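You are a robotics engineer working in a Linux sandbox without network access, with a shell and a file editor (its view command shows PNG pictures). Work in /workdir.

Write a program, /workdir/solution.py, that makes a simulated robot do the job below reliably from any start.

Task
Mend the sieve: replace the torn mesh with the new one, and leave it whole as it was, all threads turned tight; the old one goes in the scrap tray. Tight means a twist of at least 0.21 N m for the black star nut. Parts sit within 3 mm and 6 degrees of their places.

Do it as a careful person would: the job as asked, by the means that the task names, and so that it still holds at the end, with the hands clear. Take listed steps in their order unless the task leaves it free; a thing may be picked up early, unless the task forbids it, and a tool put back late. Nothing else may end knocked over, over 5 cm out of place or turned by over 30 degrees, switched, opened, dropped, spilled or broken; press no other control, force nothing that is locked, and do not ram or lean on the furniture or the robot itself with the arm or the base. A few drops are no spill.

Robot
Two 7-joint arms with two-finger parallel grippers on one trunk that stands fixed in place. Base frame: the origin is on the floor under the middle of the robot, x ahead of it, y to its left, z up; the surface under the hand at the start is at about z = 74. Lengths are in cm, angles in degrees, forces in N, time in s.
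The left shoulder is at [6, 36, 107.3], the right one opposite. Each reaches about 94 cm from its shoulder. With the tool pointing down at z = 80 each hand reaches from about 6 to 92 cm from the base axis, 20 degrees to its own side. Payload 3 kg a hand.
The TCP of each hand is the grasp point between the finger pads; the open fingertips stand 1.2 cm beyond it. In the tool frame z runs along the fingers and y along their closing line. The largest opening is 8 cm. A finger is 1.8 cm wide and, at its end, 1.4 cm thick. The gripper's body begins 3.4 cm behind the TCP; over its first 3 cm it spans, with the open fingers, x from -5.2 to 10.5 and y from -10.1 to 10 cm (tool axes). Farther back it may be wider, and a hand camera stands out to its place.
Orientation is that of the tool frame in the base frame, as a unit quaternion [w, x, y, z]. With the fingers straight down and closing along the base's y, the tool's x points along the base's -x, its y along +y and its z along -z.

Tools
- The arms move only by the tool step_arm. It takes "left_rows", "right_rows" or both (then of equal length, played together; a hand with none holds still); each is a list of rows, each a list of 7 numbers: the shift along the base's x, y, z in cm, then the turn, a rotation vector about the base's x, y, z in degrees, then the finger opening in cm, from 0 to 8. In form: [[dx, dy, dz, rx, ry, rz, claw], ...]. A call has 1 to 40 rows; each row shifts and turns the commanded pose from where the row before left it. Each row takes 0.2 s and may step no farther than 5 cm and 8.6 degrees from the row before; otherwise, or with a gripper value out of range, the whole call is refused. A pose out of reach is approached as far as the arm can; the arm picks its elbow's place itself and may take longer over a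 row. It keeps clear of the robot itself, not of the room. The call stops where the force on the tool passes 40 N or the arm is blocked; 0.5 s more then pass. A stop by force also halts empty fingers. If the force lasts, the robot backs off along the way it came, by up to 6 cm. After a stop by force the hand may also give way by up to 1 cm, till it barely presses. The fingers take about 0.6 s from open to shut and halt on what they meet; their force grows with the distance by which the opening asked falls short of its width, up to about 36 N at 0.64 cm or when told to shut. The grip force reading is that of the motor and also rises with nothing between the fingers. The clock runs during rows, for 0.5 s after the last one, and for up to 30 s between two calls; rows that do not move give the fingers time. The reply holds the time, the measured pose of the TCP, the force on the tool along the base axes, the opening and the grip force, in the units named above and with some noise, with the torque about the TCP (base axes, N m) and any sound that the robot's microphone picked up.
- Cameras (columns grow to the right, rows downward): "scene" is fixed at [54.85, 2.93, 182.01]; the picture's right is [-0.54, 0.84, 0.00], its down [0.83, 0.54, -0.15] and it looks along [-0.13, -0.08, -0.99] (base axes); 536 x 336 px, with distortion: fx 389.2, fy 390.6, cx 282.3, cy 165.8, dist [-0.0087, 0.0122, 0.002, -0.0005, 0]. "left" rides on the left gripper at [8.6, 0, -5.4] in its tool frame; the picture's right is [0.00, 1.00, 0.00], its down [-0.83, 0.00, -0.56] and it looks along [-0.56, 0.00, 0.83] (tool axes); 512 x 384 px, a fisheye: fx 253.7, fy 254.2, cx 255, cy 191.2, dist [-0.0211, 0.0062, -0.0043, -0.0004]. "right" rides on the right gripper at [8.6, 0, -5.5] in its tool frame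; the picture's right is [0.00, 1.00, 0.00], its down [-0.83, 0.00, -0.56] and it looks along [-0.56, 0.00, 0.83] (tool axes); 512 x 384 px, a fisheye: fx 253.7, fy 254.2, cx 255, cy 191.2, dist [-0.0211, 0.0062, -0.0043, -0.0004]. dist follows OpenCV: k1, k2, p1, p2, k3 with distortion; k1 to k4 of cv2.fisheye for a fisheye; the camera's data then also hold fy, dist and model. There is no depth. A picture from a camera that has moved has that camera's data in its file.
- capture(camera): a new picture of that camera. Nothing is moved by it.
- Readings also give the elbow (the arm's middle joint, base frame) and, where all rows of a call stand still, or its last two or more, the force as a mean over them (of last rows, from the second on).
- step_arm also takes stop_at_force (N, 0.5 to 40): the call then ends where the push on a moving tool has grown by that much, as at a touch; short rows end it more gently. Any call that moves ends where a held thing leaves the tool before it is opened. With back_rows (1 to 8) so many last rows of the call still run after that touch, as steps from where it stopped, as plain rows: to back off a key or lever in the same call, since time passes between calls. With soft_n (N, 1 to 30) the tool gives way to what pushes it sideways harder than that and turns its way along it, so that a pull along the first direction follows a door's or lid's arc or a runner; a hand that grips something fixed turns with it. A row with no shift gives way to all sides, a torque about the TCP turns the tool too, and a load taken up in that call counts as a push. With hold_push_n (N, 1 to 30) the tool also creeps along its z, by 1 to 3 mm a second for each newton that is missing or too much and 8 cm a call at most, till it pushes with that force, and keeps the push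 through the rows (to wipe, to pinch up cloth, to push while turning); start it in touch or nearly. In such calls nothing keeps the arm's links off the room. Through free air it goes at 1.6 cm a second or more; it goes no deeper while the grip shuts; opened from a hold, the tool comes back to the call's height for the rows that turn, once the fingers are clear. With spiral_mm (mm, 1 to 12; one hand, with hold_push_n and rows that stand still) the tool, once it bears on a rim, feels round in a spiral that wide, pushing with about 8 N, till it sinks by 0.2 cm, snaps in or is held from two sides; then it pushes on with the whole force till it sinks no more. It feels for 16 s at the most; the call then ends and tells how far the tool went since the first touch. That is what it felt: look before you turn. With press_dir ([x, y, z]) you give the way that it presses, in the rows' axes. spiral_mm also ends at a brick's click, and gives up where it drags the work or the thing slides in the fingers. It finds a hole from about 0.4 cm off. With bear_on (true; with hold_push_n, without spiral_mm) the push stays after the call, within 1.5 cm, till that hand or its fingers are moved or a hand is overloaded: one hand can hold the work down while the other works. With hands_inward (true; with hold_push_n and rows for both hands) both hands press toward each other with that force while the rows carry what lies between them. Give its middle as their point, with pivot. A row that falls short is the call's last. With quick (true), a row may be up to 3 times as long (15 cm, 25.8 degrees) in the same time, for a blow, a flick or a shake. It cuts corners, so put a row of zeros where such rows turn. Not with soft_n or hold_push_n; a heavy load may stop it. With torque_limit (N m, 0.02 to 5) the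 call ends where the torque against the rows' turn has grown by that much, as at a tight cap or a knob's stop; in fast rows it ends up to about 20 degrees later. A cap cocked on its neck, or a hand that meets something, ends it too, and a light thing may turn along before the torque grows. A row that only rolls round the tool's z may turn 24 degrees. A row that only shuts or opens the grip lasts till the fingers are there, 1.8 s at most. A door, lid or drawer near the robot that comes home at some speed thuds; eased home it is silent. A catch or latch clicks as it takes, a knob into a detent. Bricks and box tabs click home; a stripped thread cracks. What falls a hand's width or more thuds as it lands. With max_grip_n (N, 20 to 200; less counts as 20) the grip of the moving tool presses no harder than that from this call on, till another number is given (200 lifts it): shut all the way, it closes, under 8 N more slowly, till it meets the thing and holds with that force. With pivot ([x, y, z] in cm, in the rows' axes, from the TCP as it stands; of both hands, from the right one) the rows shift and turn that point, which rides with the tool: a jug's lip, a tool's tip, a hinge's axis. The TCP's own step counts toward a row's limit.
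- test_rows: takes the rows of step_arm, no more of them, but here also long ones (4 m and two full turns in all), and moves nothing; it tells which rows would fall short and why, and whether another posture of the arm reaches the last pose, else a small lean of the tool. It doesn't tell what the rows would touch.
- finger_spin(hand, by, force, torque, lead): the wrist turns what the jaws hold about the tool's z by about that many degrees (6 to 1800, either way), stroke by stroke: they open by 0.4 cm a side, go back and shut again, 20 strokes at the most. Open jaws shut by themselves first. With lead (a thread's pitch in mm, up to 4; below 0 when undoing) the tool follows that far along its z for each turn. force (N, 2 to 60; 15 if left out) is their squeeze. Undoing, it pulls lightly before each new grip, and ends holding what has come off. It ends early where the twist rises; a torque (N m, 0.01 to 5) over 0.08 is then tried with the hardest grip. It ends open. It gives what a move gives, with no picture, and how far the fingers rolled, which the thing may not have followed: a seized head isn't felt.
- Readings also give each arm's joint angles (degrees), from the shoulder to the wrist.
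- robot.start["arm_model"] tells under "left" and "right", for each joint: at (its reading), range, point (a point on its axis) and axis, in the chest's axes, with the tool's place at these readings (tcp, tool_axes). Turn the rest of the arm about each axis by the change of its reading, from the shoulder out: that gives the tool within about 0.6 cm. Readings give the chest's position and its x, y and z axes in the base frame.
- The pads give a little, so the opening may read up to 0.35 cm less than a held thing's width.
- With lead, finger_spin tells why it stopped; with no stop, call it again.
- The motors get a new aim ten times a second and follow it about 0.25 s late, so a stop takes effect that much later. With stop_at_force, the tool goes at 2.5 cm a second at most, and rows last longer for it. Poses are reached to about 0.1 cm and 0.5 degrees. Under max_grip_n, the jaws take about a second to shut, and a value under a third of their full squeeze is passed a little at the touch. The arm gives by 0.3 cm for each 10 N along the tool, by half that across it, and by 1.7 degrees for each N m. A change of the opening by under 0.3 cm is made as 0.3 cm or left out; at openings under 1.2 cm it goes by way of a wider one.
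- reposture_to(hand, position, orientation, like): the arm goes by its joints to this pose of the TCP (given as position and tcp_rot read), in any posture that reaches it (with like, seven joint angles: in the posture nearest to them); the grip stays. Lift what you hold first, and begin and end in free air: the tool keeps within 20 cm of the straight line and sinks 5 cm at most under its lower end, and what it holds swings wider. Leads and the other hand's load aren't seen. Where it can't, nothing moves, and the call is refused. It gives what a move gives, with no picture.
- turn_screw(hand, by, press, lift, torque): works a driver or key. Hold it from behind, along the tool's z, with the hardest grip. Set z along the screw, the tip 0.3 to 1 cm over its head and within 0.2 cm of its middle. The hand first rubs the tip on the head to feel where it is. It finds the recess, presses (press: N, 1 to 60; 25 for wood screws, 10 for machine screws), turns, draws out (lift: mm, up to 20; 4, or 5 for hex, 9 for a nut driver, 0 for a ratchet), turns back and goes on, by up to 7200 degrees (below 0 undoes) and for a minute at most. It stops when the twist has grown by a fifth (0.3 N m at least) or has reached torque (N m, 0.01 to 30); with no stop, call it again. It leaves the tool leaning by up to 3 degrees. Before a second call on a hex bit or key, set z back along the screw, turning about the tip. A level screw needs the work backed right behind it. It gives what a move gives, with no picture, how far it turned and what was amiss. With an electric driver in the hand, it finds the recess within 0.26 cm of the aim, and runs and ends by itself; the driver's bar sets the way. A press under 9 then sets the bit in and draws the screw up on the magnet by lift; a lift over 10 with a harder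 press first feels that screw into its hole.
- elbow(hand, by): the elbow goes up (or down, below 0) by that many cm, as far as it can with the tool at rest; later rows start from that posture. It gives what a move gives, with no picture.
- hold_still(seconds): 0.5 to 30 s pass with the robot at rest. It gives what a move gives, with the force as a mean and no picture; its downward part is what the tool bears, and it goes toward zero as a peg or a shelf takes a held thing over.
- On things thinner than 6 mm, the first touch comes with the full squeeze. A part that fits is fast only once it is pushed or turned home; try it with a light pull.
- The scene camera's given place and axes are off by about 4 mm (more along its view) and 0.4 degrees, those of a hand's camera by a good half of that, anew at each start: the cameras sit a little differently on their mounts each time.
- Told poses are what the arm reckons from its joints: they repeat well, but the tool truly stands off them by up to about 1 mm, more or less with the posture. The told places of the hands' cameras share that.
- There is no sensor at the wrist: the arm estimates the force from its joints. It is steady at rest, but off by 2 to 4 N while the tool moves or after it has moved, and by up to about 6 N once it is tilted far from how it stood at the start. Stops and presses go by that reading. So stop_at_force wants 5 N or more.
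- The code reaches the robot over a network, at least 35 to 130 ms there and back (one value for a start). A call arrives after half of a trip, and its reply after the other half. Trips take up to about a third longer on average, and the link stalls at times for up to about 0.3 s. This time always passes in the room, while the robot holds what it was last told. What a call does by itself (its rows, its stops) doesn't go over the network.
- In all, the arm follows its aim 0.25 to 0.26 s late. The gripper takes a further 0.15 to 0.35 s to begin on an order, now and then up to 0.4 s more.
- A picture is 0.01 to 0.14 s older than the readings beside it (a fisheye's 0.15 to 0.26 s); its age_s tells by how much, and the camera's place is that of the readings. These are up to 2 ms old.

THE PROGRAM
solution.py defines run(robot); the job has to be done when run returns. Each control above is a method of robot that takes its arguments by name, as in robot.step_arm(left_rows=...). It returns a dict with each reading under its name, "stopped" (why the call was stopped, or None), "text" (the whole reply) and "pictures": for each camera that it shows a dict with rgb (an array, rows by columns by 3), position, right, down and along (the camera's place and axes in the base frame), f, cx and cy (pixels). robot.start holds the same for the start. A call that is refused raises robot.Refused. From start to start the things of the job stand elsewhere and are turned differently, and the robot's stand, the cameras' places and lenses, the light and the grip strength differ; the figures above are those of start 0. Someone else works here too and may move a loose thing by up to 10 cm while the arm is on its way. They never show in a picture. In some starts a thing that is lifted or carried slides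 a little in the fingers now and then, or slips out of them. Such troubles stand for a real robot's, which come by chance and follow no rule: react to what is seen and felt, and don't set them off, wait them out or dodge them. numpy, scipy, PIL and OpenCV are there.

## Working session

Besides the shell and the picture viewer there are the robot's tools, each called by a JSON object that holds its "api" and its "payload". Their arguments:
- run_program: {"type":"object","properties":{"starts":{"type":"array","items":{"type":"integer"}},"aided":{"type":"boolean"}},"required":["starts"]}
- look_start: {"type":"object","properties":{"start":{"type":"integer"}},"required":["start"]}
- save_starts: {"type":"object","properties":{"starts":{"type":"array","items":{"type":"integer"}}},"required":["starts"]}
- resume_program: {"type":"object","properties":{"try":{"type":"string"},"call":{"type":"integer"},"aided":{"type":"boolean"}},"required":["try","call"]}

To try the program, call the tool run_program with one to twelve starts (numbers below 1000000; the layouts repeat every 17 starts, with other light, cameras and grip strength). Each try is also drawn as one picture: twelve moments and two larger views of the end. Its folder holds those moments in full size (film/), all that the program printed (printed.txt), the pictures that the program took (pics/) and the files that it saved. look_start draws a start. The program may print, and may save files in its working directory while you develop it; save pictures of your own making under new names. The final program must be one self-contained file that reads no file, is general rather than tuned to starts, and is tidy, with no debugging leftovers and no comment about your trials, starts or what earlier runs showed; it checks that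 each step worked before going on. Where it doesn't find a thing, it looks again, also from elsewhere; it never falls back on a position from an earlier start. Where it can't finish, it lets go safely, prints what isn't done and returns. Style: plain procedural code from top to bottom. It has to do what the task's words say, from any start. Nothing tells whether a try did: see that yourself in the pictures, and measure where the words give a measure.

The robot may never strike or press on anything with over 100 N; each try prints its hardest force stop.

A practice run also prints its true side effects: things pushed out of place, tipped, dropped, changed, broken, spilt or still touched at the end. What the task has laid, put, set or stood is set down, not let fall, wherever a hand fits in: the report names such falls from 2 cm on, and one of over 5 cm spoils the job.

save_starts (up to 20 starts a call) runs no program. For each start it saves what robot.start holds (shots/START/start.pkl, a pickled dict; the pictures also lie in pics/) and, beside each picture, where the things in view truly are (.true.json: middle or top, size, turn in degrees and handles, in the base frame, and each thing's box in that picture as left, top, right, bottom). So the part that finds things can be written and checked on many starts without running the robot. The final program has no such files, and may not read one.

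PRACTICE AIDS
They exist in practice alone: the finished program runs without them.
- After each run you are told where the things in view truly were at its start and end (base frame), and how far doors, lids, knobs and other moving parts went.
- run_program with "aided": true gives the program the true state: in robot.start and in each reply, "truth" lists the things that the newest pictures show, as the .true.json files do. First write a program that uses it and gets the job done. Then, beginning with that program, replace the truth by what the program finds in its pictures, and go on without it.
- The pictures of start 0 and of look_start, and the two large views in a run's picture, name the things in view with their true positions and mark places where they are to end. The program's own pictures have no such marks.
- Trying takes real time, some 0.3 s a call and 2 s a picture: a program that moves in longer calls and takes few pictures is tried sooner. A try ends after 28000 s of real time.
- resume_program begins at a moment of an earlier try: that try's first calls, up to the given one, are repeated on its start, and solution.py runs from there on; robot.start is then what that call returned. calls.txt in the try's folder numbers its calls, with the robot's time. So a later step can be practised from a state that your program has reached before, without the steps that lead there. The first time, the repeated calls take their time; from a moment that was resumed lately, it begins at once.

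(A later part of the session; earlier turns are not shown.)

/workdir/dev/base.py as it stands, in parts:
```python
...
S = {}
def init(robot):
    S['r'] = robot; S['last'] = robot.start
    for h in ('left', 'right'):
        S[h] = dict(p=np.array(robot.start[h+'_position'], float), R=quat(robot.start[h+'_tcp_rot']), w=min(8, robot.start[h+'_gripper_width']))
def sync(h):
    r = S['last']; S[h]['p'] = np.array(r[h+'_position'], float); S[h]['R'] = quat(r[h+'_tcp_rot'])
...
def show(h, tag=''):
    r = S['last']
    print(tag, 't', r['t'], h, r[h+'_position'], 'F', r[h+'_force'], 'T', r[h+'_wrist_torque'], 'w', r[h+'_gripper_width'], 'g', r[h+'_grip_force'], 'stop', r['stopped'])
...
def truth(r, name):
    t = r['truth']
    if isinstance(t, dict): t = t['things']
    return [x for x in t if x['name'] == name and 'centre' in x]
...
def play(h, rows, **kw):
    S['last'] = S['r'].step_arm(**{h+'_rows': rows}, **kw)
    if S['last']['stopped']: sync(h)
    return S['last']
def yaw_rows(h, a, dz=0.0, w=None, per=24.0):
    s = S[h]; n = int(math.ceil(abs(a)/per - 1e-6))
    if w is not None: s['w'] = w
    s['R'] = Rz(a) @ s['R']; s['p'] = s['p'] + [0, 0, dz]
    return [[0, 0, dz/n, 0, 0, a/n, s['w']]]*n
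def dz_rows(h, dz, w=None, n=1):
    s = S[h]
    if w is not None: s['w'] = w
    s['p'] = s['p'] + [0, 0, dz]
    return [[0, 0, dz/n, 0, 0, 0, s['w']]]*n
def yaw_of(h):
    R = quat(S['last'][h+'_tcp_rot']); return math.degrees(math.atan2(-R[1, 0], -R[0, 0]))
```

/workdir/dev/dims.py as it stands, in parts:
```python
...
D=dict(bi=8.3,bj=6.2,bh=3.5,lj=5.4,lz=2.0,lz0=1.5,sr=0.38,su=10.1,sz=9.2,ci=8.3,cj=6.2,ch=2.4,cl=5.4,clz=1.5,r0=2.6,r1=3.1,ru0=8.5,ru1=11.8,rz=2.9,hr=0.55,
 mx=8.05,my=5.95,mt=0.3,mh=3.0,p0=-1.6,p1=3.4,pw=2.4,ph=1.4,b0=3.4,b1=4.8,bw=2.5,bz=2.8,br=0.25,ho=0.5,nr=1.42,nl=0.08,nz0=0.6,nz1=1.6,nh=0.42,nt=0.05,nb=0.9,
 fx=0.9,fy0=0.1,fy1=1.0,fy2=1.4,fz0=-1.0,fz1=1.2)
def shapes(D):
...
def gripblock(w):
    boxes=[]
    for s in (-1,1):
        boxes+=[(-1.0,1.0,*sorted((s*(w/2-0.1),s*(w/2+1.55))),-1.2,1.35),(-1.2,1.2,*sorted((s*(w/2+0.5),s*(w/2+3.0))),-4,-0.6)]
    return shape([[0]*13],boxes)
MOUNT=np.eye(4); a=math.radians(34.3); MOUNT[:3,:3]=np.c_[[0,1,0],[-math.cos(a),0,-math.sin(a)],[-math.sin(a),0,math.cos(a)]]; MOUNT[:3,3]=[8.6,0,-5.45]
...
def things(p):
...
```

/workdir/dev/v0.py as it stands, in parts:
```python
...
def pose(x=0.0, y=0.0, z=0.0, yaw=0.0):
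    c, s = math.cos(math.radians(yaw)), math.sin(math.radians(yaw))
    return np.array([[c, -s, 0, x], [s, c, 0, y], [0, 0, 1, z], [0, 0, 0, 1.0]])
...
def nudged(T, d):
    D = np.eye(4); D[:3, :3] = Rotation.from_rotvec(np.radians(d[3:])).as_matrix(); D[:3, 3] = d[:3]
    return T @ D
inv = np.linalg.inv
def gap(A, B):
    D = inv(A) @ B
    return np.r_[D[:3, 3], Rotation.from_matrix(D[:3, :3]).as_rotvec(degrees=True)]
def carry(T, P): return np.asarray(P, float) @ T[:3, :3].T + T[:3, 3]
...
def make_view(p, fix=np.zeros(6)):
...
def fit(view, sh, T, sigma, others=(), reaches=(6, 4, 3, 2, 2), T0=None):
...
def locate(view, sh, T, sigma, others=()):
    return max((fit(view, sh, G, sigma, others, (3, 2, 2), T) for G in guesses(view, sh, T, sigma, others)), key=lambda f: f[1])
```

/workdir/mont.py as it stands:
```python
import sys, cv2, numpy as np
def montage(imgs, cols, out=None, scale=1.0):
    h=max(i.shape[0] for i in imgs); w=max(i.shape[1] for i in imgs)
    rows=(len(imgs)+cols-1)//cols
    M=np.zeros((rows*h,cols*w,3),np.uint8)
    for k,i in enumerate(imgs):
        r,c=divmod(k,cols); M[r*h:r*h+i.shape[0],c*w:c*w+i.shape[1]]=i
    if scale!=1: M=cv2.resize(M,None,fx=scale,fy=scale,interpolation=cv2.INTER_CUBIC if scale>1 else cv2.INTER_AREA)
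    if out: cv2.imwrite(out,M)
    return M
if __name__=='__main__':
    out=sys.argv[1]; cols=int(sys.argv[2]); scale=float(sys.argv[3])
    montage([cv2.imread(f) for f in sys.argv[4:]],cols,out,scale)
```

{"api": "resume_program", "payload": {"try": "004_start0", "call": 52, "aided": true}}

```text
start 0: the program ran to its end; ended at 196 s after 40 calls; force stops 0; side effects: none; picture: runs/010_start0/film.png
truly, at the start (base frame, cm): sieve base frame middle [64.5, 6.7, 78.6], turned -91.0 degrees; new mesh middle [51.5, 35.4, 76.4], turned -163.0 degrees; sieve clamp frame middle [64.5, 6.7, 78.9], turned -91.0 degrees; green sieve handle middle [64.8, 18.4, 81.3], turned 89.0 degrees; green sieve handle middle [64.3, -5.0, 81.3], turned -91.0 degrees; black star nut middle [64.8, 16.8, 82.1], turned -91.0 degrees; black star nut middle [64.3, -3.4, 82.1], turned -91.0 degrees; torn mesh middle [64.5, 6.7, 77.5], turned -91.0 degrees; scrap tray top [48.0, -24.1, 74.4], turned -89.0 degrees; scrap tray middle [48.0, -24.1, 75.7], turned -89.0 degrees; mesh board middle [54.9, 46.5, 75.1], turned -74.0 degrees
truly, at the end (base frame, cm): sieve base frame middle [64.5, 6.6, 78.6], turned -91.0 degrees; new mesh middle [51.5, 35.4, 76.4], turned -163.0 degrees; sieve clamp frame middle [64.5, 6.6, 78.9], turned -91.0 degrees; green sieve handle middle [64.7, 18.4, 81.3], turned 87.0 degrees; green sieve handle middle [64.4, -5.1, 81.3], turned -91.0 degrees; black star nut middle [64.6, 16.7, 82.1], turned 29.0 degrees; black star nut middle [64.4, -3.5, 82.1], turned -91.0 degrees; torn mesh middle [64.6, 6.7, 77.5], turned -91.0 degrees; scrap tray top [48.0, -24.1, 74.4], turned -89.0 degrees; scrap tray middle [48.0, -24.1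, 75.7], turned -89.0 degrees; mesh board middle [54.9, 46.5, 75.1], turned -74.0 degrees
 None
    yaw 179.0
    black star nut [64.7, 16.7, 82.3] -84.0 0 [3.0, 3.0, 1.6]
    black star nut [64.4, -3.5, 82.1] -91.0 0 [3.0, 3.0, 1.6]
    sieve base frame [64.6, 6.6, 78.6] -91.0 0 [24.0, 16.0, 9.2]
turned t 177.6 left [64.65, 16.72, 82.72] F [1.3, -0.2, 1.4] T [0.16, 0.01, -0.11] w 2.89 g 35.7 stop None
    yaw 179.3
    black star nut [64.7, 16.7, 82.3] 36.0 0 [3.0, 3.0, 1.6]
    black star nut [64.4, -3.5, 82.1] -91.0 0 [3.0, 3.0, 1.6]
    sieve base frame [64.5, 6.6, 78.6] -91.0 0 [24.0, 16.0, 9.2]
turned t 184.9 left [64.71, 16.69, 82.66] F [-1.2, 0.1, 2.3] T [-0.16, 0.2, -0.25] w 2.74 g 35.7 stop None
    yaw 179.1
    black star nut [64.7, 16.7, 82.2] 156.0 0 [3.0, 3.0, 1.6]
    black star nut [64.4, -3.5, 82.1] -91.0 0 [3.0, 3.0, 1.6]
    sieve base frame [64.5, 6.6, 78.6] -91.0 0 [24.0, 16.0, 9.2]
turned t 192.2 left [64.69, 16.68, 82.61] F [0.3, 0.3, 1.7] T [0.22, 0.14, -0.14] w 2.89 g 36.2 stop stopped in row 7 (left hand): the torque grew by the amount asked; the commanded pose is now the measured one
    yaw -68.2
    black star nut [64.6, 16.7, 82.1] 29.0 0 [3.0, 3.0, 1.6]
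    black star nut [64.4, -3.5, 82.1] -91.0 0 [3.0, 3.0, 1.6]
    sieve base frame [64.5, 6.6, 78.6] -91.0 0 [24.0, 16.0, 9.2]
t: 192.2
left_position: [64.69, 16.68, 82.61]
left_tcp_rot: [0.004, 0.561, 0.828, -0.001]
left_force: [0.3, 0.3, 1.7]
left_wrist_torque: [0.22, 0.14, -0.14]
left_gripper_width: 2.89
left_grip_force: 36.2
left_joint angles: [24.0, 32.3, -5.9, 112.2, 5.8, 35.4, -54.0]
left_elbow: [28.09, 27.11, 129.6]
right_position: [51.05, -28.07, 101.71]
right_tcp_rot: [0.0, 0.0, 1.0, 0.0]
right_force: [0.6, 1.3, -1.2]
right_wrist_torque: [-0.34, 0.12, 0.03]
right_gripper_width: 8.02
right_grip_force: 0.1
right_joint angles: [5.2, -11.6, 4.7, 140.1, 1.2, 51.5, 9.1]
right_elbow: [7.59, -35.2, 139.9]
left joints allow a turn about the tool's z of: [190.0, -200.0]
chest position: [-0.01, 0.01, 107.3]
chest axes: [[1.0, 0.0, 0.0], [0.0, 1.0, 0.0], [0.0, 0.0, 1.0]]
stopped in row 7 (left hand): the torque grew by the amount asked; the commanded pose is now the measured one
held t 193.8 left [64.69, 16.68, 82.61] F [0.4, 0.7, 1.5] T [0.21, 0.13, -0.16] w 2.89 g 36.0 stop None
open t 195.4 left [64.69, 16.68, 82.61] F [0.4, 0.3, 1.6] T [0.21, 0.13, -0.16] w 3.5 g 0.1 stop None
    black star nut [64.6, 16.7, 82.1] 29.0 0 [3.0, 3.0, 1.6]
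    black star nut [64.4, -3.5, 82.1] -91.0 0 [3.0, 3.0, 1.6]
    sieve base frame [64.5, 6.6, 78.6] -91.0 0 [24.0, 16.0, 9.2]
```

```bash
cd /workdir; cat runs/010_start0/printed.txt | cut -c1-330 | grep -v "^right_\|^chest\|sieve base\|64.4, -3.5" | head -60
```

```text
go t 118.2 left [64.78, 16.69, 83.49] F [0.7, 0.1, 1.9] T [0.29, -0.02, 0.09] w 3.5 g 0.0 stop None
shut t 119.4 left [64.79, 16.71, 83.49] F [1.0, 0.5, 2.0] T [0.3, -0.02, 0.09] w 2.85 g 36.1 stop None
go t 120.6 left [64.77, 16.71, 86.02] F [0.1, 0.6, 0.8] T [0.14, 0.23, -0.14] w 2.85 g 36.0 stop None
rolled t 123.2 left [64.83, 16.73, 86.09] F [0.1, 0.5, 0.9] T [0.18, -0.02, -0.18] w 2.85 g 35.9 stop None
go t 124.2 left [64.96, 16.84, 84.98] F [0.5, 0.5, 1.7] T [0.05, -0.02, 0.02] w 2.85 g 36.2 stop None
    black star nut [64.9, 16.8, 84.3] -89.0 0 [3.0, 3.0, 1.6]
spiral t 128.5 left [64.68, 16.76, 83.49] F [2.3, 0.7, 2.4] T [-0.12, 0.25, 0.02] w 2.81 g 36.2 stop stopped in row 3 (left hand): it sank and bears again, or is held from two sides; the commanded pose is now the measured one
t: 128.5
left_position: [64.68, 16.76, 83.49]
left_tcp_rot: [0.002, -0.493, 0.87, 0.001]
left_force: [2.3, 0.7, 2.4]
left_mean force: [0.81, 0.28, 7.26]
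left_wrist_torque: [-0.12, 0.25, 0.02]
left_gripper_width: 2.81
left_grip_force: 36.2
left_joint angles: [60.7, 42.7, -45.2, 109.7, 41.9, 45.6, 51.2]
left_elbow: [23.69, 16.39, 126.61]
left joints allow a turn about the tool's z of: [320.0, -80.0]
the left tool went since the first touch: [-0.32, -0.07, -1.15]
stopped in row 3 (left hand): it sank and bears again, or is held from two sides; the commanded pose is now the measured one
    black star nut [64.7, 16.7, 82.8] -90.0 0 [3.0, 3.0, 1.6]
turned t 131.9 left [64.72, 16.74, 83.36] F [-1.0, 0.5, 1.8] T [0.17, 0.16, -0.2] w 2.81 g 36.4 stop None
    yaw 179.5
    black star nut [64.7, 16.7, 82.8] 31.0 0 [3.0, 3.0, 1.6]
turned t 139.2 left [64.7, 16.72, 83.25] F [-0.2, 1.3, 1.6] T [0.13, 0.06, -0.01] w 2.77 g 36.6 stop None
    yaw 179.1
    black star nut [64.7, 16.7, 82.7] 151.0 0 [3.0, 3.0, 1.6]
turned t 146.7 left [64.69, 16.71, 83.16] F [1.7, 0.5, 0.8] T [0.09, 0.14, 0.0] w 2.93 g 35.8 stop None
    yaw 179.3
    black star nut [64.7, 16.7, 82.6] -88.0 0 [3.0, 3.0, 1.6]
turned t 153.9 left [64.68, 16.73, 83.06] F [-0.3, 1.9, 2.0] T [-0.07, 0.01, -0.09] w 2.85 g 36.4 stop None
    yaw 179.1
    black star nut [64.7, 16.7, 82.5] 32.0 0 [3.0, 3.0, 1.6]
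turned t 161.1 left [64.7, 16.72, 82.93] F [-1.5, 0.3, 2.0] T [0.06, 0.14, -0.05] w 2.74 g 36.0 stop None
    yaw 179.1
    black star nut [64.7, 16.7, 82.4] 156.0 0 [3.0, 3.0, 1.6]
turned t 168.4 left [64.66, 16.72, 82.91] F [0.6, 0.9, 1.3] T [-0.04, 0.18, -0.28] w 2.89 g 35.7 stop None
    yaw 179.0
    black star nut [64.7, 16.7, 82.3] -84.0 0 [3.0, 3.0, 1.6]
turned t 177.6 left [64.65, 16.72, 82.72] F [1.3, -0.2, 1.4] T [0.16, 0.01, -0.11] w 2.89 g 35.7 stop None
    yaw 179.3
    black star nut [64.7, 16.7, 82.3] 36.0 0 [3.0, 3.0, 1.6]
turned t 184.9 left [64.71, 16.69, 82.66] F [-1.2, 0.1, 2.3] T [-0.16, 0.2, -0.25] w 2.74 g 35.7 stop None
    yaw 179.1
    black star nut [64.7, 16.7, 82.2] 156.0 0 [3.0, 3.0, 1.6]
turned t 192.2 left [64.69, 16.68, 82.61] F [0.3, 0.3, 1.7] T [0.22, 0.14, -0.14] w 2.89 g 36.2 stop stopped in row 7 (left hand): the torque grew by the amount asked; the commanded pose is now the measured one
    yaw -68.2
    black star nut [64.6, 16.7, 82.1] 29.0 0 [3.0, 3.0, 1.6]
t: 192.2
left_position: [64.69, 16.68, 82.61]
left_tcp_rot: [0.004, 0.561, 0.828, -0.001]
left_force: [0.3, 0.3, 1.7]
left_wrist_torque: [0.22, 0.14, -0.14]
left_gripper_width: 2.89
left_grip_force: 36.2
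left_joint angles: [24.0, 32.3, -5.9, 112.2, 5.8, 35.4, -54.0]
left_elbow: [28.09, 27.11, 129.6]
left joints allow a turn about the tool's z of: [190.0, -200.0]
stopped in row 7 (left hand): the torque grew by the amount asked; the commanded pose is now the measured one
held t 193.8 left [64.69, 16.68, 82.61] F [0.4, 0.7, 1.5] T [0.21, 0.13, -0.16] w 2.89 g 36.0 stop None
```

```bash
cd /workdir; tail -4 runs/010_start0/calls.txt; cat > dev/e9.py <<'E'
def nut(robot):
    rr = robot.capture(camera='left')
    n = max(truth(rr, 'black star nut'), key=lambda x: x['centre'][1]); b = truth(rr, 'sieve base frame')[0]; g = max(truth(rr, 'green sieve handle'), key=lambda x: x['centre'][1])
    return f"nut {n['centre']} {n['yaw']} base {b['centre']} {b['yaw']} handle {g['yaw']}"
def run(robot):
    init(robot); h = 'left'
    S[h]['w'] = 3.5
    play(h, dz_rows(h, 1.6) + dz_rows(h, 0) + yaw_rows(h, 120) + dz_rows(h, -1.6)); show(h, 'back')
    play(h, yaw_rows(h, -6)); show(h, 'pre')
    play(h, dz_rows(h, 0, 0.0)); show(h, 'shut')
    for k in range(22):
        r = play(h, yaw_rows(h, -8 if k > 5 else -4))
        print(round(yaw_of(h), 1), round(math.degrees(math.atan2(-S[h]['R'][1, 0], -S[h]['R'][0, 0])), 1), r[h+'_wrist_torque'], r[h+'_force'], r[h+'_gripper_width'], nut(robot), r['stopped'], [k for k in r if 'sound' in k or 'heard' in k])
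    r = robot.hold_still(seconds=1); S['last'] = r; show(h, 'held')
    play(h, dz_rows(h, 0, 3.5) + dz_rows(h, 0, n=3)); show(h, 'open'); print(nut(robot))
E
cat dev/base.py dev/e9.py > solution.py
```

```text
89 192.3 s capture
90 193.8 s hold_still
91 195.4 s step_arm
92 195.5 s capture
```

{"api": "resume_program", "payload": {"try": "010_start0", "call": 91, "aided": true}}

```text
start 0: the program ran to its end; ended at 222 s after 50 calls; force stops 0; side effects: none; picture: runs/011_start0/film.png
truly, at the start (base frame, cm): sieve base frame middle [64.5, 6.7, 78.6], turned -91.0 degrees; new mesh middle [51.5, 35.4, 76.4], turned -163.0 degrees; sieve clamp frame middle [64.5, 6.7, 78.9], turned -91.0 degrees; green sieve handle middle [64.8, 18.4, 81.3], turned 89.0 degrees; green sieve handle middle [64.3, -5.0, 81.3], turned -91.0 degrees; black star nut middle [64.8, 16.8, 82.1], turned -91.0 degrees; black star nut middle [64.3, -3.4, 82.1], turned -91.0 degrees; torn mesh middle [64.5, 6.7, 77.5], turned -91.0 degrees; scrap tray top [48.0, -24.1, 74.4], turned -89.0 degrees; scrap tray middle [48.0, -24.1, 75.7], turned -89.0 degrees; mesh board middle [54.9, 46.5, 75.1], turned -74.0 degrees
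truly, at the end (base frame, cm): sieve base frame middle [62.1, 6.9, 78.6], turned -105.0 degrees; new mesh middle [51.5, 35.4, 76.4], turned -163.0 degrees; sieve clamp frame middle [62.1, 6.9, 78.9], turned -105.0 degrees; green sieve handle middle [65.2, 18.3, 81.3], turned 73.0 degrees; green sieve handle middle [59.2, -4.4, 81.3], turned -105.0 degrees; black star nut middle [64.7, 16.7, 82.1], turned -127.0 degrees; black star nut middle [59.6, -2.9, 82.1], turned -105.0 degrees; torn mesh middle [62.2, 7.0, 77.5], turned -105.0 degrees; scrap tray top [48.0, -24.1, 74.4], turned -89.0 degrees; scrap tray middle [48.0, -24.1, 75.7], turned -89.0 degrees; mesh board middle [54.9, 46.5, 75.1], turned -74.0 degrees
 21.8 [-0.06, 0.03, -0.04] [-0.3, 1.2, 1.3] 2.77 nut [64.7, 16.7, 82.1] 5.0 base [64.6, 6.6, 78.6] -91.0 handle 87.0 None []
13.8 13.8 [0.1, 0.24, -0.25] [0.6, 1.0, 2.0] 2.77 nut [64.7, 16.7, 82.1] -3.0 base [64.6, 6.6, 78.6] -91.0 handle 87.0 None []
5.6 5.8 [0.04, 0.21, -0.06] [0.1, 1.4, 1.9] 2.77 nut [64.7, 16.7, 82.1] -11.0 base [64.6, 6.6, 78.6] -91.0 handle 87.0 None []
-2.3 -2.2 [-0.1, 0.0, -0.1] [-0.3, 1.4, 0.8] 2.77 nut [64.7, 16.7, 82.1] -19.0 base [64.6, 6.6, 78.6] -91.0 handle 87.0 None []
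-10.6 -10.2 [-0.15, 0.05, 0.01] [-0.3, 2.2, 0.6] 2.77 nut [64.7, 16.7, 82.1] -27.0 base [64.6, 6.6, 78.6] -91.0 handle 87.0 None []
-18.5 -18.2 [0.05, 0.09, -0.11] [0.7, 1.8, 1.9] 2.77 nut [64.7, 16.7, 82.1] -36.0 base [64.6, 6.6, 78.6] -91.0 handle 87.0 None []
-26.6 -26.2 [0.37, -0.39, 0.05] [-2.3, 2.3, 0.8] 2.77 nut [64.7, 16.7, 82.1] -45.0 base [64.6, 6.6, 78.6] -91.0 handle 87.0 None []
-34.4 -34.2 [0.08, 0.27, -0.16] [2.0, 1.5, 0.9] 2.77 nut [64.7, 16.7, 82.1] -53.0 base [64.6, 6.6, 78.6] -91.0 handle 87.0 None []
-42.6 -42.2 [0.07, 0.27, -0.01] [1.8, 0.9, 1.6] 2.74 nut [64.7, 16.7, 82.1] -62.0 base [64.5, 6.6, 78.6] -91.0 handle 87.0 None []
-50.4 -50.2 [0.05, 0.2, 0.16] [0.5, 1.0, 1.6] 2.74 nut [64.7, 16.7, 82.1] -71.0 base [64.5, 6.6, 78.6] -91.0 handle 87.0 None []
-58.4 -58.2 [0.02, 0.03, -0.06] [1.1, 2.8, 0.8] 2.74 nut [64.7, 16.7, 82.1] -79.0 base [64.5, 6.6, 78.6] -91.0 handle 87.0 None []
-66.5 -66.2 [-0.14, -0.16, -0.13] [0.5, 1.9, 1.2] 2.74 nut [64.7, 16.6, 82.1] -87.0 base [64.4, 6.5, 78.6] -92.0 handle 86.0 None []
-74.3 -74.2 [-0.09, -0.22, 0.08] [-0.9, 2.0, 1.9] 2.74 nut [64.7, 16.6, 82.1] -95.0 base [64.3, 6.5, 78.6] -92.0 handle 86.0 None []
-82.1 -82.2 [0.06, -0.24, -0.33] [-1.1, 1.4, 1.1] 2.74 nut [64.7, 16.6, 82.1] -103.0 base [64.3, 6.5, 78.6] -92.0 handle 86.0 None []
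-90.2 -90.2 [-0.05, -0.47, 0.04] [0.4, 0.3, -0.2] 2.74 nut [64.7, 16.6, 82.1] -111.0 base [64.2, 6.5, 78.6] -93.0 handle 85.0 None []
-98.4 -98.2 [0.27, 0.6, 0.28] [1.3, 0.7, 2.3] 2.74 nut [64.7, 16.6, 82.1] -119.0 base [63.4, 6.6, 78.6] -97.0 handle 81.0 None []
-106.1 -106.2 [0.25, 0.78, 0.03] [2.6, 0.9, 4.5] 2.74 nut [64.6, 16.7, 82.1] -127.0 base [62.1, 6.9, 78.6] -104.0 handle 74.0 None []
held t 220.3 left [64.66, 16.74, 82.56] F [2.2, 3.1, 1.5] T [-0.42, -0.24, 0.07] w 2.74 g 36.4 stop None
open t 222.0 left [64.69, 16.72, 82.6] F [1.2, 1.2, 1.7] T [0.04, 0.21, -0.1] w 3.53 g 0.0 stop None
nut [64.7, 16.7, 82.1] -127.0 base [62.1, 6.9, 78.6] -105.0 handle 73.0
```

```bash
cd /workdir; cat runs/011_start0/printed.txt | cut -c1-230 | head -12
```

```text
back t 197.6 left [64.74, 16.67, 82.6] F [1.6, -0.5, 0.6] T [0.05, 0.22, -0.05] w 3.5 g 0.0 stop None
pre t 198.4 left [64.7, 16.67, 82.55] F [0.3, 0.6, 2.6] T [0.06, 0.17, -0.14] w 3.5 g 0.0 stop None
shut t 199.6 left [64.7, 16.69, 82.56] F [0.9, 0.9, 2.7] T [0.04, 0.13, -0.13] w 2.81 g 36.2 stop None
41.7 41.8 [-0.03, 0.01, -0.02] [0.2, 0.6, 1.4] 2.81 nut [64.7, 16.7, 82.1] 25.0 base [64.6, 6.6, 78.6] -91.0 handle 87.0 None []
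37.8 37.8 [-0.06, 0.13, -0.37] [-0.1, 0.8, 0.6] 2.77 nut [64.7, 16.7, 82.1] 21.0 base [64.6, 6.6, 78.6] -91.0 handle 87.0 None []
33.5 33.8 [0.07, 0.11, -0.04] [-0.5, 1.7, 0.8] 2.77 nut [64.7, 16.7, 82.1] 17.0 base [64.6, 6.6, 78.6] -91.0 handle 87.0 None []
29.8 29.8 [0.06, -0.09, -0.01] [-0.3, 1.1, 1.9] 2.77 nut [64.7, 16.7, 82.1] 13.0 base [64.6, 6.6, 78.6] -91.0 handle 87.0 None []
25.5 25.8 [0.22, -0.01, -0.01] [-0.3, 0.5, 1.4] 2.77 nut [64.7, 16.7, 82.1] 9.0 base [64.6, 6.6, 78.6] -91.0 handle 87.0 None []
21.7 21.8 [-0.06, 0.03, -0.04] [-0.3, 1.2, 1.3] 2.77 nut [64.7, 16.7, 82.1] 5.0 base [64.6, 6.6, 78.6] -91.0 handle 87.0 None []
13.8 13.8 [0.1, 0.24, -0.25] [0.6, 1.0, 2.0] 2.77 nut [64.7, 16.7, 82.1] -3.0 base [64.6, 6.6, 78.6] -91.0 handle 87.0 None []
5.6 5.8 [0.04, 0.21, -0.06] [0.1, 1.4, 1.9] 2.77 nut [64.7, 16.7, 82.1] -11.0 base [64.6, 6.6, 78.6] -91.0 handle 87.0 None []
-2.3 -2.2 [-0.1, 0.0, -0.1] [-0.3, 1.4, 0.8] 2.77 nut [64.7, 16.7, 82.1] -19.0 base [64.6, 6.6, 78.6] -91.0 handle 87.0 None []
```

```bash
cd /workdir; cat > dev/e10.py <<'E'
def nut(robot):
    rr = robot.capture(camera='left')
    n = max(truth(rr, 'black star nut'), key=lambda x: x['centre'][1]); b = truth(rr, 'sieve base frame')[0]; g = max(truth(rr, 'green sieve handle'), key=lambda x: x['centre'][1])
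    return f"nut {n['centre']} {n['yaw']} base {b['centre']} {b['yaw']} handle {g['yaw']}"
def extra(r): return [l for l in r['text'].split('\n') if not l.startswith(('t:', 'left_', 'right_', 'chest', 'left joints'))]
def run(robot):
    init(robot); h = 'left'
    S[h]['w'] = 3.5
    play(h, dz_rows(h, 1.6) + dz_rows(h, 0) + yaw_rows(h, 150) + dz_rows(h, -1.5)); show(h, 'back')
    play(h, dz_rows(h, 0, 0.0)); show(h, 'shut')
    play(h, yaw_rows(h, -60)); print(nut(robot))
    for lim in (0.3, 0.3, 0.3, 0.4, 0.4, 0.4, 0.5, 0.5, 0.6, 0.6, 0.8, 0.8, 1.0, 1.2, 1.5, 2.0):
        r = play(h, yaw_rows(h, -30, per=5), hold_push_n=20, torque_limit=lim); sync(h)
        print(lim, r['t'], round(yaw_of(h), 1), r[h+'_position'], r[h+'_wrist_torque'], r[h+'_force'], r[h+'_gripper_width'], nut(robot), [e[:70] for e in extra(r)])
        if -175 < yaw_of(h) < -150: break
    r = robot.hold_still(seconds=1); S['last'] = r; show(h, 'held')
    play(h, dz_rows(h, 0, 3.5) + dz_rows(h, 0, n=3)); show(h, 'open'); print(nut(robot))
E
cat dev/base.py dev/e10.py > solution.py
```

```text
(no output)
```

{"api": "resume_program", "payload": {"try": "010_start0", "call": 91, "aided": true}}

```text
start 0: the program ran to its end; ended at 230 s after 39 calls; force stops 3, the hardest at 40 N; side effects: none; picture: runs/012_start0/film.png
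truly, at the start (base frame, cm): sieve base frame middle [64.5, 6.7, 78.6], turned -91.0 degrees; new mesh middle [51.5, 35.4, 76.4], turned -163.0 degrees; sieve clamp frame middle [64.5, 6.7, 78.9], turned -91.0 degrees; green sieve handle middle [64.8, 18.4, 81.3], turned 89.0 degrees; green sieve handle middle [64.3, -5.0, 81.3], turned -91.0 degrees; black star nut middle [64.8, 16.8, 82.1], turned -91.0 degrees; black star nut middle [64.3, -3.4, 82.1], turned -91.0 degrees; torn mesh middle [64.5, 6.7, 77.5], turned -91.0 degrees; scrap tray top [48.0, -24.1, 74.4], turned -89.0 degrees; scrap tray middle [48.0, -24.1, 75.7], turned -89.0 degrees; mesh board middle [54.9, 46.5, 75.1], turned -74.0 degrees
truly, at the end (base frame, cm): sieve base frame middle [59.0, 10.8, 78.6], turned -151.0 degrees; new mesh middle [51.5, 35.4, 76.4], turned -163.0 degrees; sieve clamp frame middle [59.0, 10.8, 78.9], turned -151.0 degrees; green sieve handle middle [69.4, 16.4, 81.3], turned 26.0 degrees; green sieve handle middle [48.7, 5.2, 81.3], turned -151.0 degrees; black star nut middle [67.9, 15.6, 82.1], turned 169.0 degrees; black star nut middle [50.2, 5.9, 82.1], turned -151.0 degrees; torn mesh middle [59.1, 10.7, 77.5], turned -151.0 degrees; scrap tray top [48.0, -24.1, 74.4], turned -89.0 degrees; scrap tray middle [48.0, -24.1, 75.7], turned -89.0 degrees; mesh board middle [54.9, 46.5, 75.1], turned -74.0 degrees
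e [64.4, 6.6, 78.6] -96.0 handle 82.0 ['stops so far: 1, the hardest at 40 N', 'stopped in row 3 (left hand): the torque grew by the amount asked; the']
0.6 214.9 -107.4 [65.5, 16.4, 82.53] [0.06, -0.39, -0.39] [-3.0, 0.8, 0.9] 2.74 nut [65.6, 16.7, 82.1] -130.0 base [64.5, 6.7, 78.6] -97.0 handle 81.0 ['stops so far: 1, the hardest at 40 N', 'stopped in row 3 (left hand): the torque grew by the amount asked; the']
0.6 216.0 -109.5 [65.6, 16.29, 82.55] [-0.06, -0.4, -0.59] [-6.3, -1.0, 10.0] 2.74 nut [65.7, 16.6, 82.1] -132.0 base [64.4, 6.6, 78.6] -97.0 handle 80.0 ['stops so far: 1, the hardest at 40 N', 'stopped in row 2 (left hand): the torque grew by the amount asked; the']
0.8 217.2 -115.8 [65.85, 16.28, 82.55] [-0.16, 0.16, -0.27] [1.7, -0.4, 0.0] 2.74 nut [66.0, 16.7, 82.1] -137.0 base [64.1, 6.8, 78.6] -101.0 handle 76.0 ['stops so far: 1, the hardest at 40 N', 'stopped in row 3 (left hand): the torque grew by the amount asked; the']
0.8 218.7 -125.0 [66.06, 16.28, 82.53] [-0.27, 0.08, 0.08] [-3.5, 0.8, 10.8] 2.74 nut [66.3, 16.6, 82.1] -145.0 base [63.2, 7.0, 78.6] -108.0 handle 69.0 ['stops so far: 1, the hardest at 40 N', 'stopped in row 3 (left hand): the torque grew by the amount asked; the']
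1.0 221.1 -148.4 [66.17, 16.14, 82.53] [0.43, 0.19, -0.06] [-3.9, 1.2, 5.1] 2.77 nut [66.7, 16.4, 82.1] -165.0 base [60.6, 8.4, 78.6] -127.0 handle 50.0 ['stops so far: 1, the hardest at 40 N', 'stopped in row 6 (left hand): the torque grew by the amount asked; the']
1.2 223.7 -177.3 [66.54, 16.1, 82.54] [0.29, -0.13, 0.63] [-2.1, 0.2, 21.1] 2.81 nut [67.3, 16.1, 82.1] 174.0 base [58.8, 10.8, 78.6] -148.0 handle 30.0 ['stops so far: 1, the hardest at 40 N']
1.5 225.1 171.9 [66.42, 16.22, 82.53] [-0.03, 0.11, -0.04] [2.7, 2.4, 2.9] 2.77 nut [67.4, 16.0, 82.1] 172.0 base [58.7, 10.9, 78.6] -149.0 handle 28.0 ['stops so far: 2, the hardest at 40 N', 'stopped in row 4 (left hand): the force on the tool passed its limit a']
2.0 226.8 154.6 [66.6, 16.27, 82.53] [0.29, -0.27, 0.09] [0.9, 0.5, 1.3] 2.55 nut [67.9, 15.6, 82.1] 169.0 base [59.0, 10.8, 78.6] -151.0 handle 26.0 ['stops so far: 3, the hardest at 40 N', 'stopped in row 5 (left hand): the force on the tool passed its limit a']
held t 228.4 left [66.61, 16.26, 82.53] F [1.4, -0.9, 1.5] T [0.25, -0.01, -0.14] w 2.55 g 36.1 stop None
open t 230.2 left [66.6, 16.27, 82.53] F [0.9, -0.8, 1.3] T [0.22, 0.01, 0.01] w 3.53 g 0.0 stop None
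nut [67.9, 15.6, 82.1] 169.0 base [59.0, 10.8, 78.6] -151.0 handle 26.0
```

```bash
cd /workdir; cat runs/012_start0/printed.txt | cut -c1-260 | head -14
```

```text
back t 198.0 left [64.72, 16.69, 82.68] F [-0.5, -0.4, 2.3] T [0.07, 0.02, -0.07] w 3.5 g 0.0 stop None
shut t 199.2 left [64.72, 16.69, 82.68] F [0.4, -0.2, 2.3] T [0.11, -0.02, -0.06] w 2.89 g 35.4 stop None
nut [64.7, 16.7, 82.1] -31.0 base [64.6, 6.6, 78.6] -91.0 handle 87.0
0.3 202.7 -8.1 [64.69, 16.74, 82.63] [-0.09, 0.33, -0.08] [-7.9, 3.8, 19.1] 2.89 nut [64.7, 16.7, 82.1] -61.0 base [64.6, 6.6, 78.6] -91.0 handle 87.0 []
0.3 205.4 -38.2 [64.73, 16.77, 82.62] [-0.1, 0.33, 0.16] [-6.4, 4.7, 19.7] 2.89 nut [64.7, 16.7, 82.1] -92.0 base [64.6, 6.6, 78.6] -91.0 handle 87.0 []
0.3 207.3 -67.7 [64.79, 16.67, 82.54] [-0.03, 0.27, 0.17] [-5.0, 3.1, 18.4] 2.93 nut [64.7, 16.7, 82.1] -115.0 base [64.6, 6.6, 78.6] -91.0 handle 87.0 []
0.4 208.8 -79.7 [64.83, 16.56, 82.55] [-0.02, 0.24, -0.32] [-4.9, 1.9, 11.1] 2.89 nut [64.8, 16.7, 82.1] -116.0 base [64.6, 6.6, 78.6] -91.0 handle 87.0 ['stopped in row 3 (left hand): the torque grew by the amount asked; the']
0.4 210.3 -89.6 [65.05, 16.52, 82.52] [0.13, -0.43, 0.03] [-2.8, -0.4, 3.7] 2.77 nut [65.0, 16.8, 82.1] -117.0 base [64.7, 6.7, 78.6] -92.0 handle 86.0 ['stops so far: 1, the hardest at 40 N', 'stopped in row 3 (left hand): the force on the tool passed its lim
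0.4 211.6 -97.2 [65.13, 16.48, 82.54] [-0.14, -0.21, -0.31] [-0.3, 1.8, 1.7] 2.74 nut [65.2, 16.8, 82.1] -119.0 base [64.6, 6.7, 78.6] -93.0 handle 84.0 ['stops so far: 1, the hardest at 40 N', 'stopped in row 4 (left hand): the torque grew by the amount asked
0.5 212.7 -100.6 [65.21, 16.46, 82.54] [0.12, 0.49, -0.29] [-2.9, 1.5, 5.7] 2.74 nut [65.2, 16.8, 82.1] -123.0 base [64.6, 6.7, 78.6] -94.0 handle 84.0 ['stops so far: 1, the hardest at 40 N', 'stopped in row 3 (left hand): the torque grew by the amount asked;
0.5 213.8 -104.6 [65.36, 16.37, 82.54] [0.31, -0.09, -0.35] [0.1, -0.6, 0.9] 2.7 nut [65.4, 16.7, 82.1] -127.0 base [64.4, 6.6, 78.6] -96.0 handle 82.0 ['stops so far: 1, the hardest at 40 N', 'stopped in row 3 (left hand): the torque grew by the amount asked;
0.6 214.9 -107.4 [65.5, 16.4, 82.53] [0.06, -0.39, -0.39] [-3.0, 0.8, 0.9] 2.74 nut [65.6, 16.7, 82.1] -130.0 base [64.5, 6.7, 78.6] -97.0 handle 81.0 ['stops so far: 1, the hardest at 40 N', 'stopped in row 3 (left hand): the torque grew by the amount asked; 
0.6 216.0 -109.5 [65.6, 16.29, 82.55] [-0.06, -0.4, -0.59] [-6.3, -1.0, 10.0] 2.74 nut [65.7, 16.6, 82.1] -132.0 base [64.4, 6.6, 78.6] -97.0 handle 80.0 ['stops so far: 1, the hardest at 40 N', 'stopped in row 2 (left hand): the torque grew by the amount aske
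0.8 217.2 -115.8 [65.85, 16.28, 82.55] [-0.16, 0.16, -0.27] [1.7, -0.4, 0.0] 2.74 nut [66.0, 16.7, 82.1] -137.0 base [64.1, 6.8, 78.6] -101.0 handle 76.0 ['stops so far: 1, the hardest at 40 N', 'stopped in row 3 (left hand): the torque grew by the amount aske
```

```bash
cd /workdir/dev; cat e6.py | head -50; cat > cal1.py <<'E'
from dims import *
import json, time
D.update(json.load(open('D.json'))); D.update(r1=3.1,bi=8.2,bj=6.1,ci=8.2,cj=6.1,pw=2.5,ph=1.4,p1=3.4,b0=3.4,ho=.5,hr=.5)
S=shapes(D)
def join(parts):
    rows=[];lo=[];hi=[]
    for sh,T in parts:
        r=sh['rows'].copy(); r[:,:3]=carry(T,r[:,:3])
        for k in (3,6,9): r[:,k:k+3]=r[:,k:k+3]@T[:3,:3].T
        a,b=carry(T,sh['lo']),carry(T,sh['hi']); rows.append(r); lo.append(np.minimum(a,b)); hi.append(np.maximum(a,b))
    return dict(rows=np.vstack(rows),lo=np.vstack(lo),hi=np.vstack(hi))
SV=join([(S['base'],pose()),(S['clamp'],pose(z=3.5))]+[(S['handle'],pose(yaw=a)@pose(10.1,0,5.9)) for a in (0,180)])
NUT=[(S['nut'],pose(yaw=a)@pose(10.1,0,7.3)) for a in (0,180)]
MESH=(S['mesh'],pose(z=2))
def load(st,h,k):
    p=pickle.load(open(f'../runs/009_start{st}/{h}{k}.pkl','rb')); v=make_view(p); v['p']=p
    v['tool']=v['told']@inv(MOUNT); v['blockers']=[(gripblock(p['w']),v['tool'])]; return v
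if __name__=='__main__':
  np.set_printoptions(precision=2,suppress=True,linewidth=150)
  for st in (0,5,6,10):
    for h in ('left','right'):
        V=[load(st,h,k) for k in range(6)]
        B=[T for k,T in things(V[0]['p']) if k=='base'][0]
        Ts=[]
        for v in V:
            oth=[(s,B@T) for s,T in NUT+[MESH]]
            T,sc,n=locate(v,SV,B,[.5,.5,.3,.5,.5,1],oth); T,sc,n=fit(v,SV,T,[.5,.5,.5,1,1,1],oth,(2,2,1.5)); Ts.append(T); v['sc']=(round(sc,2),n)
        def res(x,idx):
            Bx=nudged(B,np.r_[x[6],x[7],0,0,0,x[8]]); out=[]
            for i in idx:
                v=V[i]; C=v['tool']@nudged(np.eye(4),x[:6])@MOUNT
                out.append(gap(Bx,C@inv(v['told'])@Ts[i]))
            return np.array(out)
        from scipy.optimize import least_squares
        W=1/np.array([.05,.05,.05,.15,.15,.15])
        for idx in ([0,1,2,3,4,5],[0,1,2,3],[0,3]):
            x=least_squares(lambda x:np.r_[(res(x,idx)*W).ravel(),x[:6]/[.3,.3,.3,.3,.3,.3]],np.zeros(9)).x
            print(st,h,idx,'cam',x[:6],'base',x[6:], 'rms',np.sqrt((res(x,range(6))**2).mean(0)))
        if h=='left' and st in (0,5): print(res(x,range(6)),[v['sc'] for v in V])
        for k in (0,1):
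            v=load(st,h,f'{k}early'); T,sc,n=fit(v,SV,Ts[k],[.5,.5,.5,1,1,1],oth,(4,3,2,2,1.5)); print('    early',gap(Ts[k],T))
E
time python cal1.py
```

```text
def grip(h, w): play(h, dz_rows(h, 0, w)); show(h, 'grip')
def chk(r):
    assert not r['stopped'], r['stopped']
def run(robot):
    init(robot); h = 'left'
    S[h]['R'] = Rz(-91) @ DOWN; S[h]['w'] = 0
    for tgt in ([78, 22, 80], [80, 22, 77], [82, 22, 77], [84, 22, 77], [86, 22, 77]):
        d = np.array(tgt) - S[h]['p']
        r = robot.test_rows(left_rows=[[*map(float, d), 0, 0, 0, 0]]); print(tgt, r['text'][:400], list(r.keys()))
    chk(go(h, [78, 20, 88])); chk(go(h, [78, 20, 77.5])); go(h, [78, 20, 76.3], step=0.3, stop_at_force=6); snap(h, 'g0')
    grip(h, 4); go(h, [78, 20, 86]); snap(h, 'g1')
    go(h, [78, 15, 92]); snap(h, 'g2')
    go(h, [64.2, 2, 92]); snap(h, 'm0')
    go(h, [58.3, 6.6, 84], w=3); snap(h, 'm1')
    go(h, [58.3, 6.6, 79.0], stop_at_force=8); snap(h, 'm2')
    grip(h, 0); snap(h, 'm3')
    chk(go(h, [58.3, 6.6, 88], step=1)); snap(h, 'm4')
    r = robot.capture(camera=h); tr(r, 'sieve base frame', 'sieve clamp frame', 'torn mesh')
    chk(go(h, [43, -22, 88])); chk(go(h, [43, -22, 79])); go(h, [43, -22, 77.0], step=0.3, stop_at_force=6); snap(h, 'm5')
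    grip(h, 3); go(h, [43, -22, 88]); snap(h, 'm6')
    go(h, [64.2, 2, 92]); snap(h, 'b0')
    go(h, [64.2, 8, 86]); snap(h, 'b1')
    go(h, [70, 6.5, 90], Rz(-1) @ DOWN); snap(h, 'b2')
    go(h, [62, 6.5, 86]); snap(h, 'b3')
    go(h, [68, 16.5, 86]); snap(h, 'b4')
    go(h, [56, 35.4, 92]); snap(h, 'n0')
    a = math.radians(17); m = np.array([51.5, 35.4]) + 5.85*np.array([-math.sin(a), math.cos(a)])
    go(h, [m[0], m[1], 84], Rz(17) @ DOWN); snap(h, 'n1')
    go(h, [m[0], m[1], 77.7], stop_at_force=8); snap(h, 'n2')
    grip(h, 0); snap(h, 'n3')
    chk(go(h, [m[0], m[1], 88], step=1)); snap(h, 'n4')
    r = robot.capture(camera=h); tr(r, 'sieve base frame', 'new mesh', 'torn mesh')
0 left [0, 1, 2, 3, 4, 5] cam [ 0.35  0.2  -0.22 -0.09 -0.17  0.18] base [ 0.01  0.13 -0.17] rms [0.02 0.02 0.03 0.22 0.2  0.07]
0 left [0, 1, 2, 3] cam [ 0.33  0.2  -0.22 -0.13 -0.09  0.01] base [ 0.01  0.13 -0.02] rms [0.02 0.03 0.03 0.28 0.16 0.07]
0 left [0, 3] cam [ 0.39  0.22 -0.21 -0.05 -0.33  0.01] base [0.   0.12 0.02] rms [0.03 0.02 0.03 0.18 0.29 0.07]
[[ 0.    0.01  0.   -0.05 -0.04  0.01]
 [-0.03  0.02 -0.02  0.33  0.45 -0.  ]
 [ 0.07  0.03 -0.05  0.03 -0.54 -0.17]
 [-0.   -0.01 -0.01  0.08 -0.02 -0.01]
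 [ 0.04  0.04  0.01  0.22 -0.12  0.03]
 [-0.02  0.01  0.02  0.14 -0.08 -0.01]] [(0.83, 778), (0.83, 580), (0.82, 626), (0.79, 761), (0.78, 812), (0.83, 658)]
    early [ 0.05  0.2   0.05  0.32 -0.17 -0.03]
    early [ 0.09 -0.04  0.03  0.02 -0.01 -0.26]
0 right [0, 1, 2, 3, 4, 5] cam [ 0.18  0.09 -0.51 -0.05 -0.29 -0.15] base [ 0.05  0.03 -0.09] rms [0.01 0.03 0.03 0.08 0.15 0.05]
0 right [0, 1, 2, 3] cam [ 0.18  0.09 -0.51 -0.01 -0.29 -0.  ] base [ 0.06  0.06 -0.23] rms [0.02 0.03 0.02 0.07 0.17 0.05]
0 right [0, 3] cam [ 0.16  0.07 -0.51 -0.04 -0.24  0.  ] base [ 0.07  0.06 -0.22] rms [0.02 0.03 0.03 0.1  0.16 0.05]
    early [-0.03  0.17  0.2   0.33  0.24  0.05]
    early [-0.08 -0.05  0.05  0.03  0.03  0.26]
5 left [0, 1, 2, 3, 4, 5] cam [-0.03  0.02  0.13 -0.15 -0.32  0.2 ] base [-0.03  0.03 -0.34] rms [0.02 0.02 0.03 0.15 0.18 0.01]
5 left [0, 1, 2, 3] cam [-0.05  0.03  0.12 -0.12 -0.24  0.01] base [-0.03  0.02 -0.16] rms [0.02 0.02 0.04 0.22 0.14 0.01]
5 left [0, 3] cam [-0.03  0.02  0.14 -0.2  -0.39  0.  ] base [-0.03  0.02 -0.14] rms [0.04 0.02 0.04 0.11 0.22 0.01]
[[ 0.   -0.   -0.01 -0.15 -0.04 -0.01]
 [-0.05  0.02 -0.02 -0.    0.28 -0.01]
 [ 0.07  0.01 -0.08  0.11 -0.44 -0.02]
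 [-0.    0.    0.01 -0.03 -0.05  0.01]
 [ 0.02 -0.    0.02  0.08 -0.14 -0.01]
 [ 0.03  0.04  0.01 -0.18 -0.11 -0.01]] [(0.84, 761), (0.77, 697), (0.82, 614), (0.84, 778), (0.84, 813), (0.81, 695)]
    early [ 0.1   0.13  0.13  0.2  -0.3  -0.05]
    early [-0.   -0.    0.03 -0.   -0.02 -0.14]
5 right [0, 1, 2, 3, 4, 5] cam [-0.08  0.21 -0.35 -0.24 -0.15 -0.29] base [-0.06  0.02 -0.29] rms [0.03 0.04 0.03 0.22 0.22 0.04]
5 right [0, 1, 2, 3] cam [-0.08  0.19 -0.35 -0.22 -0.16  0.01] base [-0.01  0.05 -0.59] rms [0.05 0.04 0.03 0.2  0.25 0.05]
5 right [0, 3] cam [-0.12  0.2  -0.34 -0.25 -0.11  0.01] base [-0.03  0.02 -0.58] rms [0.04 0.04 0.03 0.22 0.23 0.04]
    early [-0.05  0.19  0.04  0.22  0.13 -0.  ]
    early [-0.09 -0.06 -0.02 -0.01 -0.01 -0.25]
6 left [0, 1, 2, 3, 4, 5] cam [-0.24 -0.02  0.02 -0.01 -0.09  0.07] base [ 0.07  0.1  -0.5 ] rms [0.02 0.01 0.03 0.16 0.16 0.02]
6 left [0, 1, 2, 3] cam [-0.25 -0.02  0.01  0.01 -0.05  0.  ] base [ 0.07  0.1  -0.43] rms [0.02 0.02 0.03 0.19 0.14 0.02]
6 left [0, 3] cam [-0.2  -0.03  0.02 -0.06 -0.25  0.  ] base [ 0.07  0.11 -0.43] rms [0.03 0.01 0.03 0.13 0.25 0.02]
    early [ 0.21  0.05  0.06  0.19 -0.22 -0.12]
    early [-0.   -0.03 -0.03  0.02  0.02 -0.17]
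6 right [0, 1, 2, 3, 4, 5] cam [ 0.09 -0.03 -0.38 -0.16  0.03 -0.08] base [ 0.07  0.03 -0.39] rms [0.02 0.04 0.03 0.1  0.15 0.06]
6 right [0, 1, 2, 3] cam [ 0.11 -0.03 -0.39 -0.12  0.   -0.  ] base [ 0.09  0.05 -0.49] rms [0.02 0.05 0.03 0.09 0.18 0.06]
6 right [0, 3] cam [ 0.11 -0.01 -0.38 -0.15 -0.02 -0.  ] base [ 0.06  0.04 -0.5 ] rms [0.03 0.04 0.03 0.07 0.18 0.06]
    early [ 0.06  0.01  0.03  0.05  0.08 -0.04]
    early [ 0.07  0.02  0.01 -0.01 -0.03  0.07]
10 left [0, 1, 2, 3, 4, 5] cam [ 0.32  0.01 -0.69  0.08 -0.23 -0.08] base [-0.08  0.03 -0.32] rms [0.02 0.02 0.03 0.19 0.22 0.03]
10 left [0, 1, 2, 3] cam [ 0.29  0.01 -0.7   0.07 -0.13  0.  ] base [-0.07  0.03 -0.42] rms [0.02 0.02 0.04 0.26 0.17 0.04]
10 left [0, 3] cam [ 0.35 -0.   -0.67  0.06 -0.39 -0.  ] base [-0.07  0.03 -0.4 ] rms [0.03 0.02 0.04 0.11 0.3  0.03]
    early [ 0.13  0.13  0.09  0.31 -0.17 -0.08]
    early [-0.01 -0.01  0.01  0.06  0.01 -0.18]
10 right [0, 1, 2, 3, 4, 5] cam [ 0.23  0.25 -0.03  0.21  0.22 -0.28] base [-0.11 -0.03 -0.15] rms [0.01 0.04 0.04 0.08 0.26 0.07]
10 right [0, 1, 2, 3] cam [ 0.23  0.25 -0.03  0.24  0.25  0.01] base [-0.08  0.01 -0.42] rms [0.02 0.05 0.03 0.12 0.28 0.07]
10 right [0, 3] cam [ 0.23  0.22 -0.03  0.18  0.21  0.01] base [-0.07  0.   -0.45] rms [0.02 0.04 0.04 0.08 0.29 0.06]
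    early [-0.08  0.12  0.06  0.11  0.19 -0.01]
    early [-0.11 -0.12 -0.02  0.05 -0.08  0.22]
real	0m12.074s
user	0m17.085s
sys	0m0.320s
```

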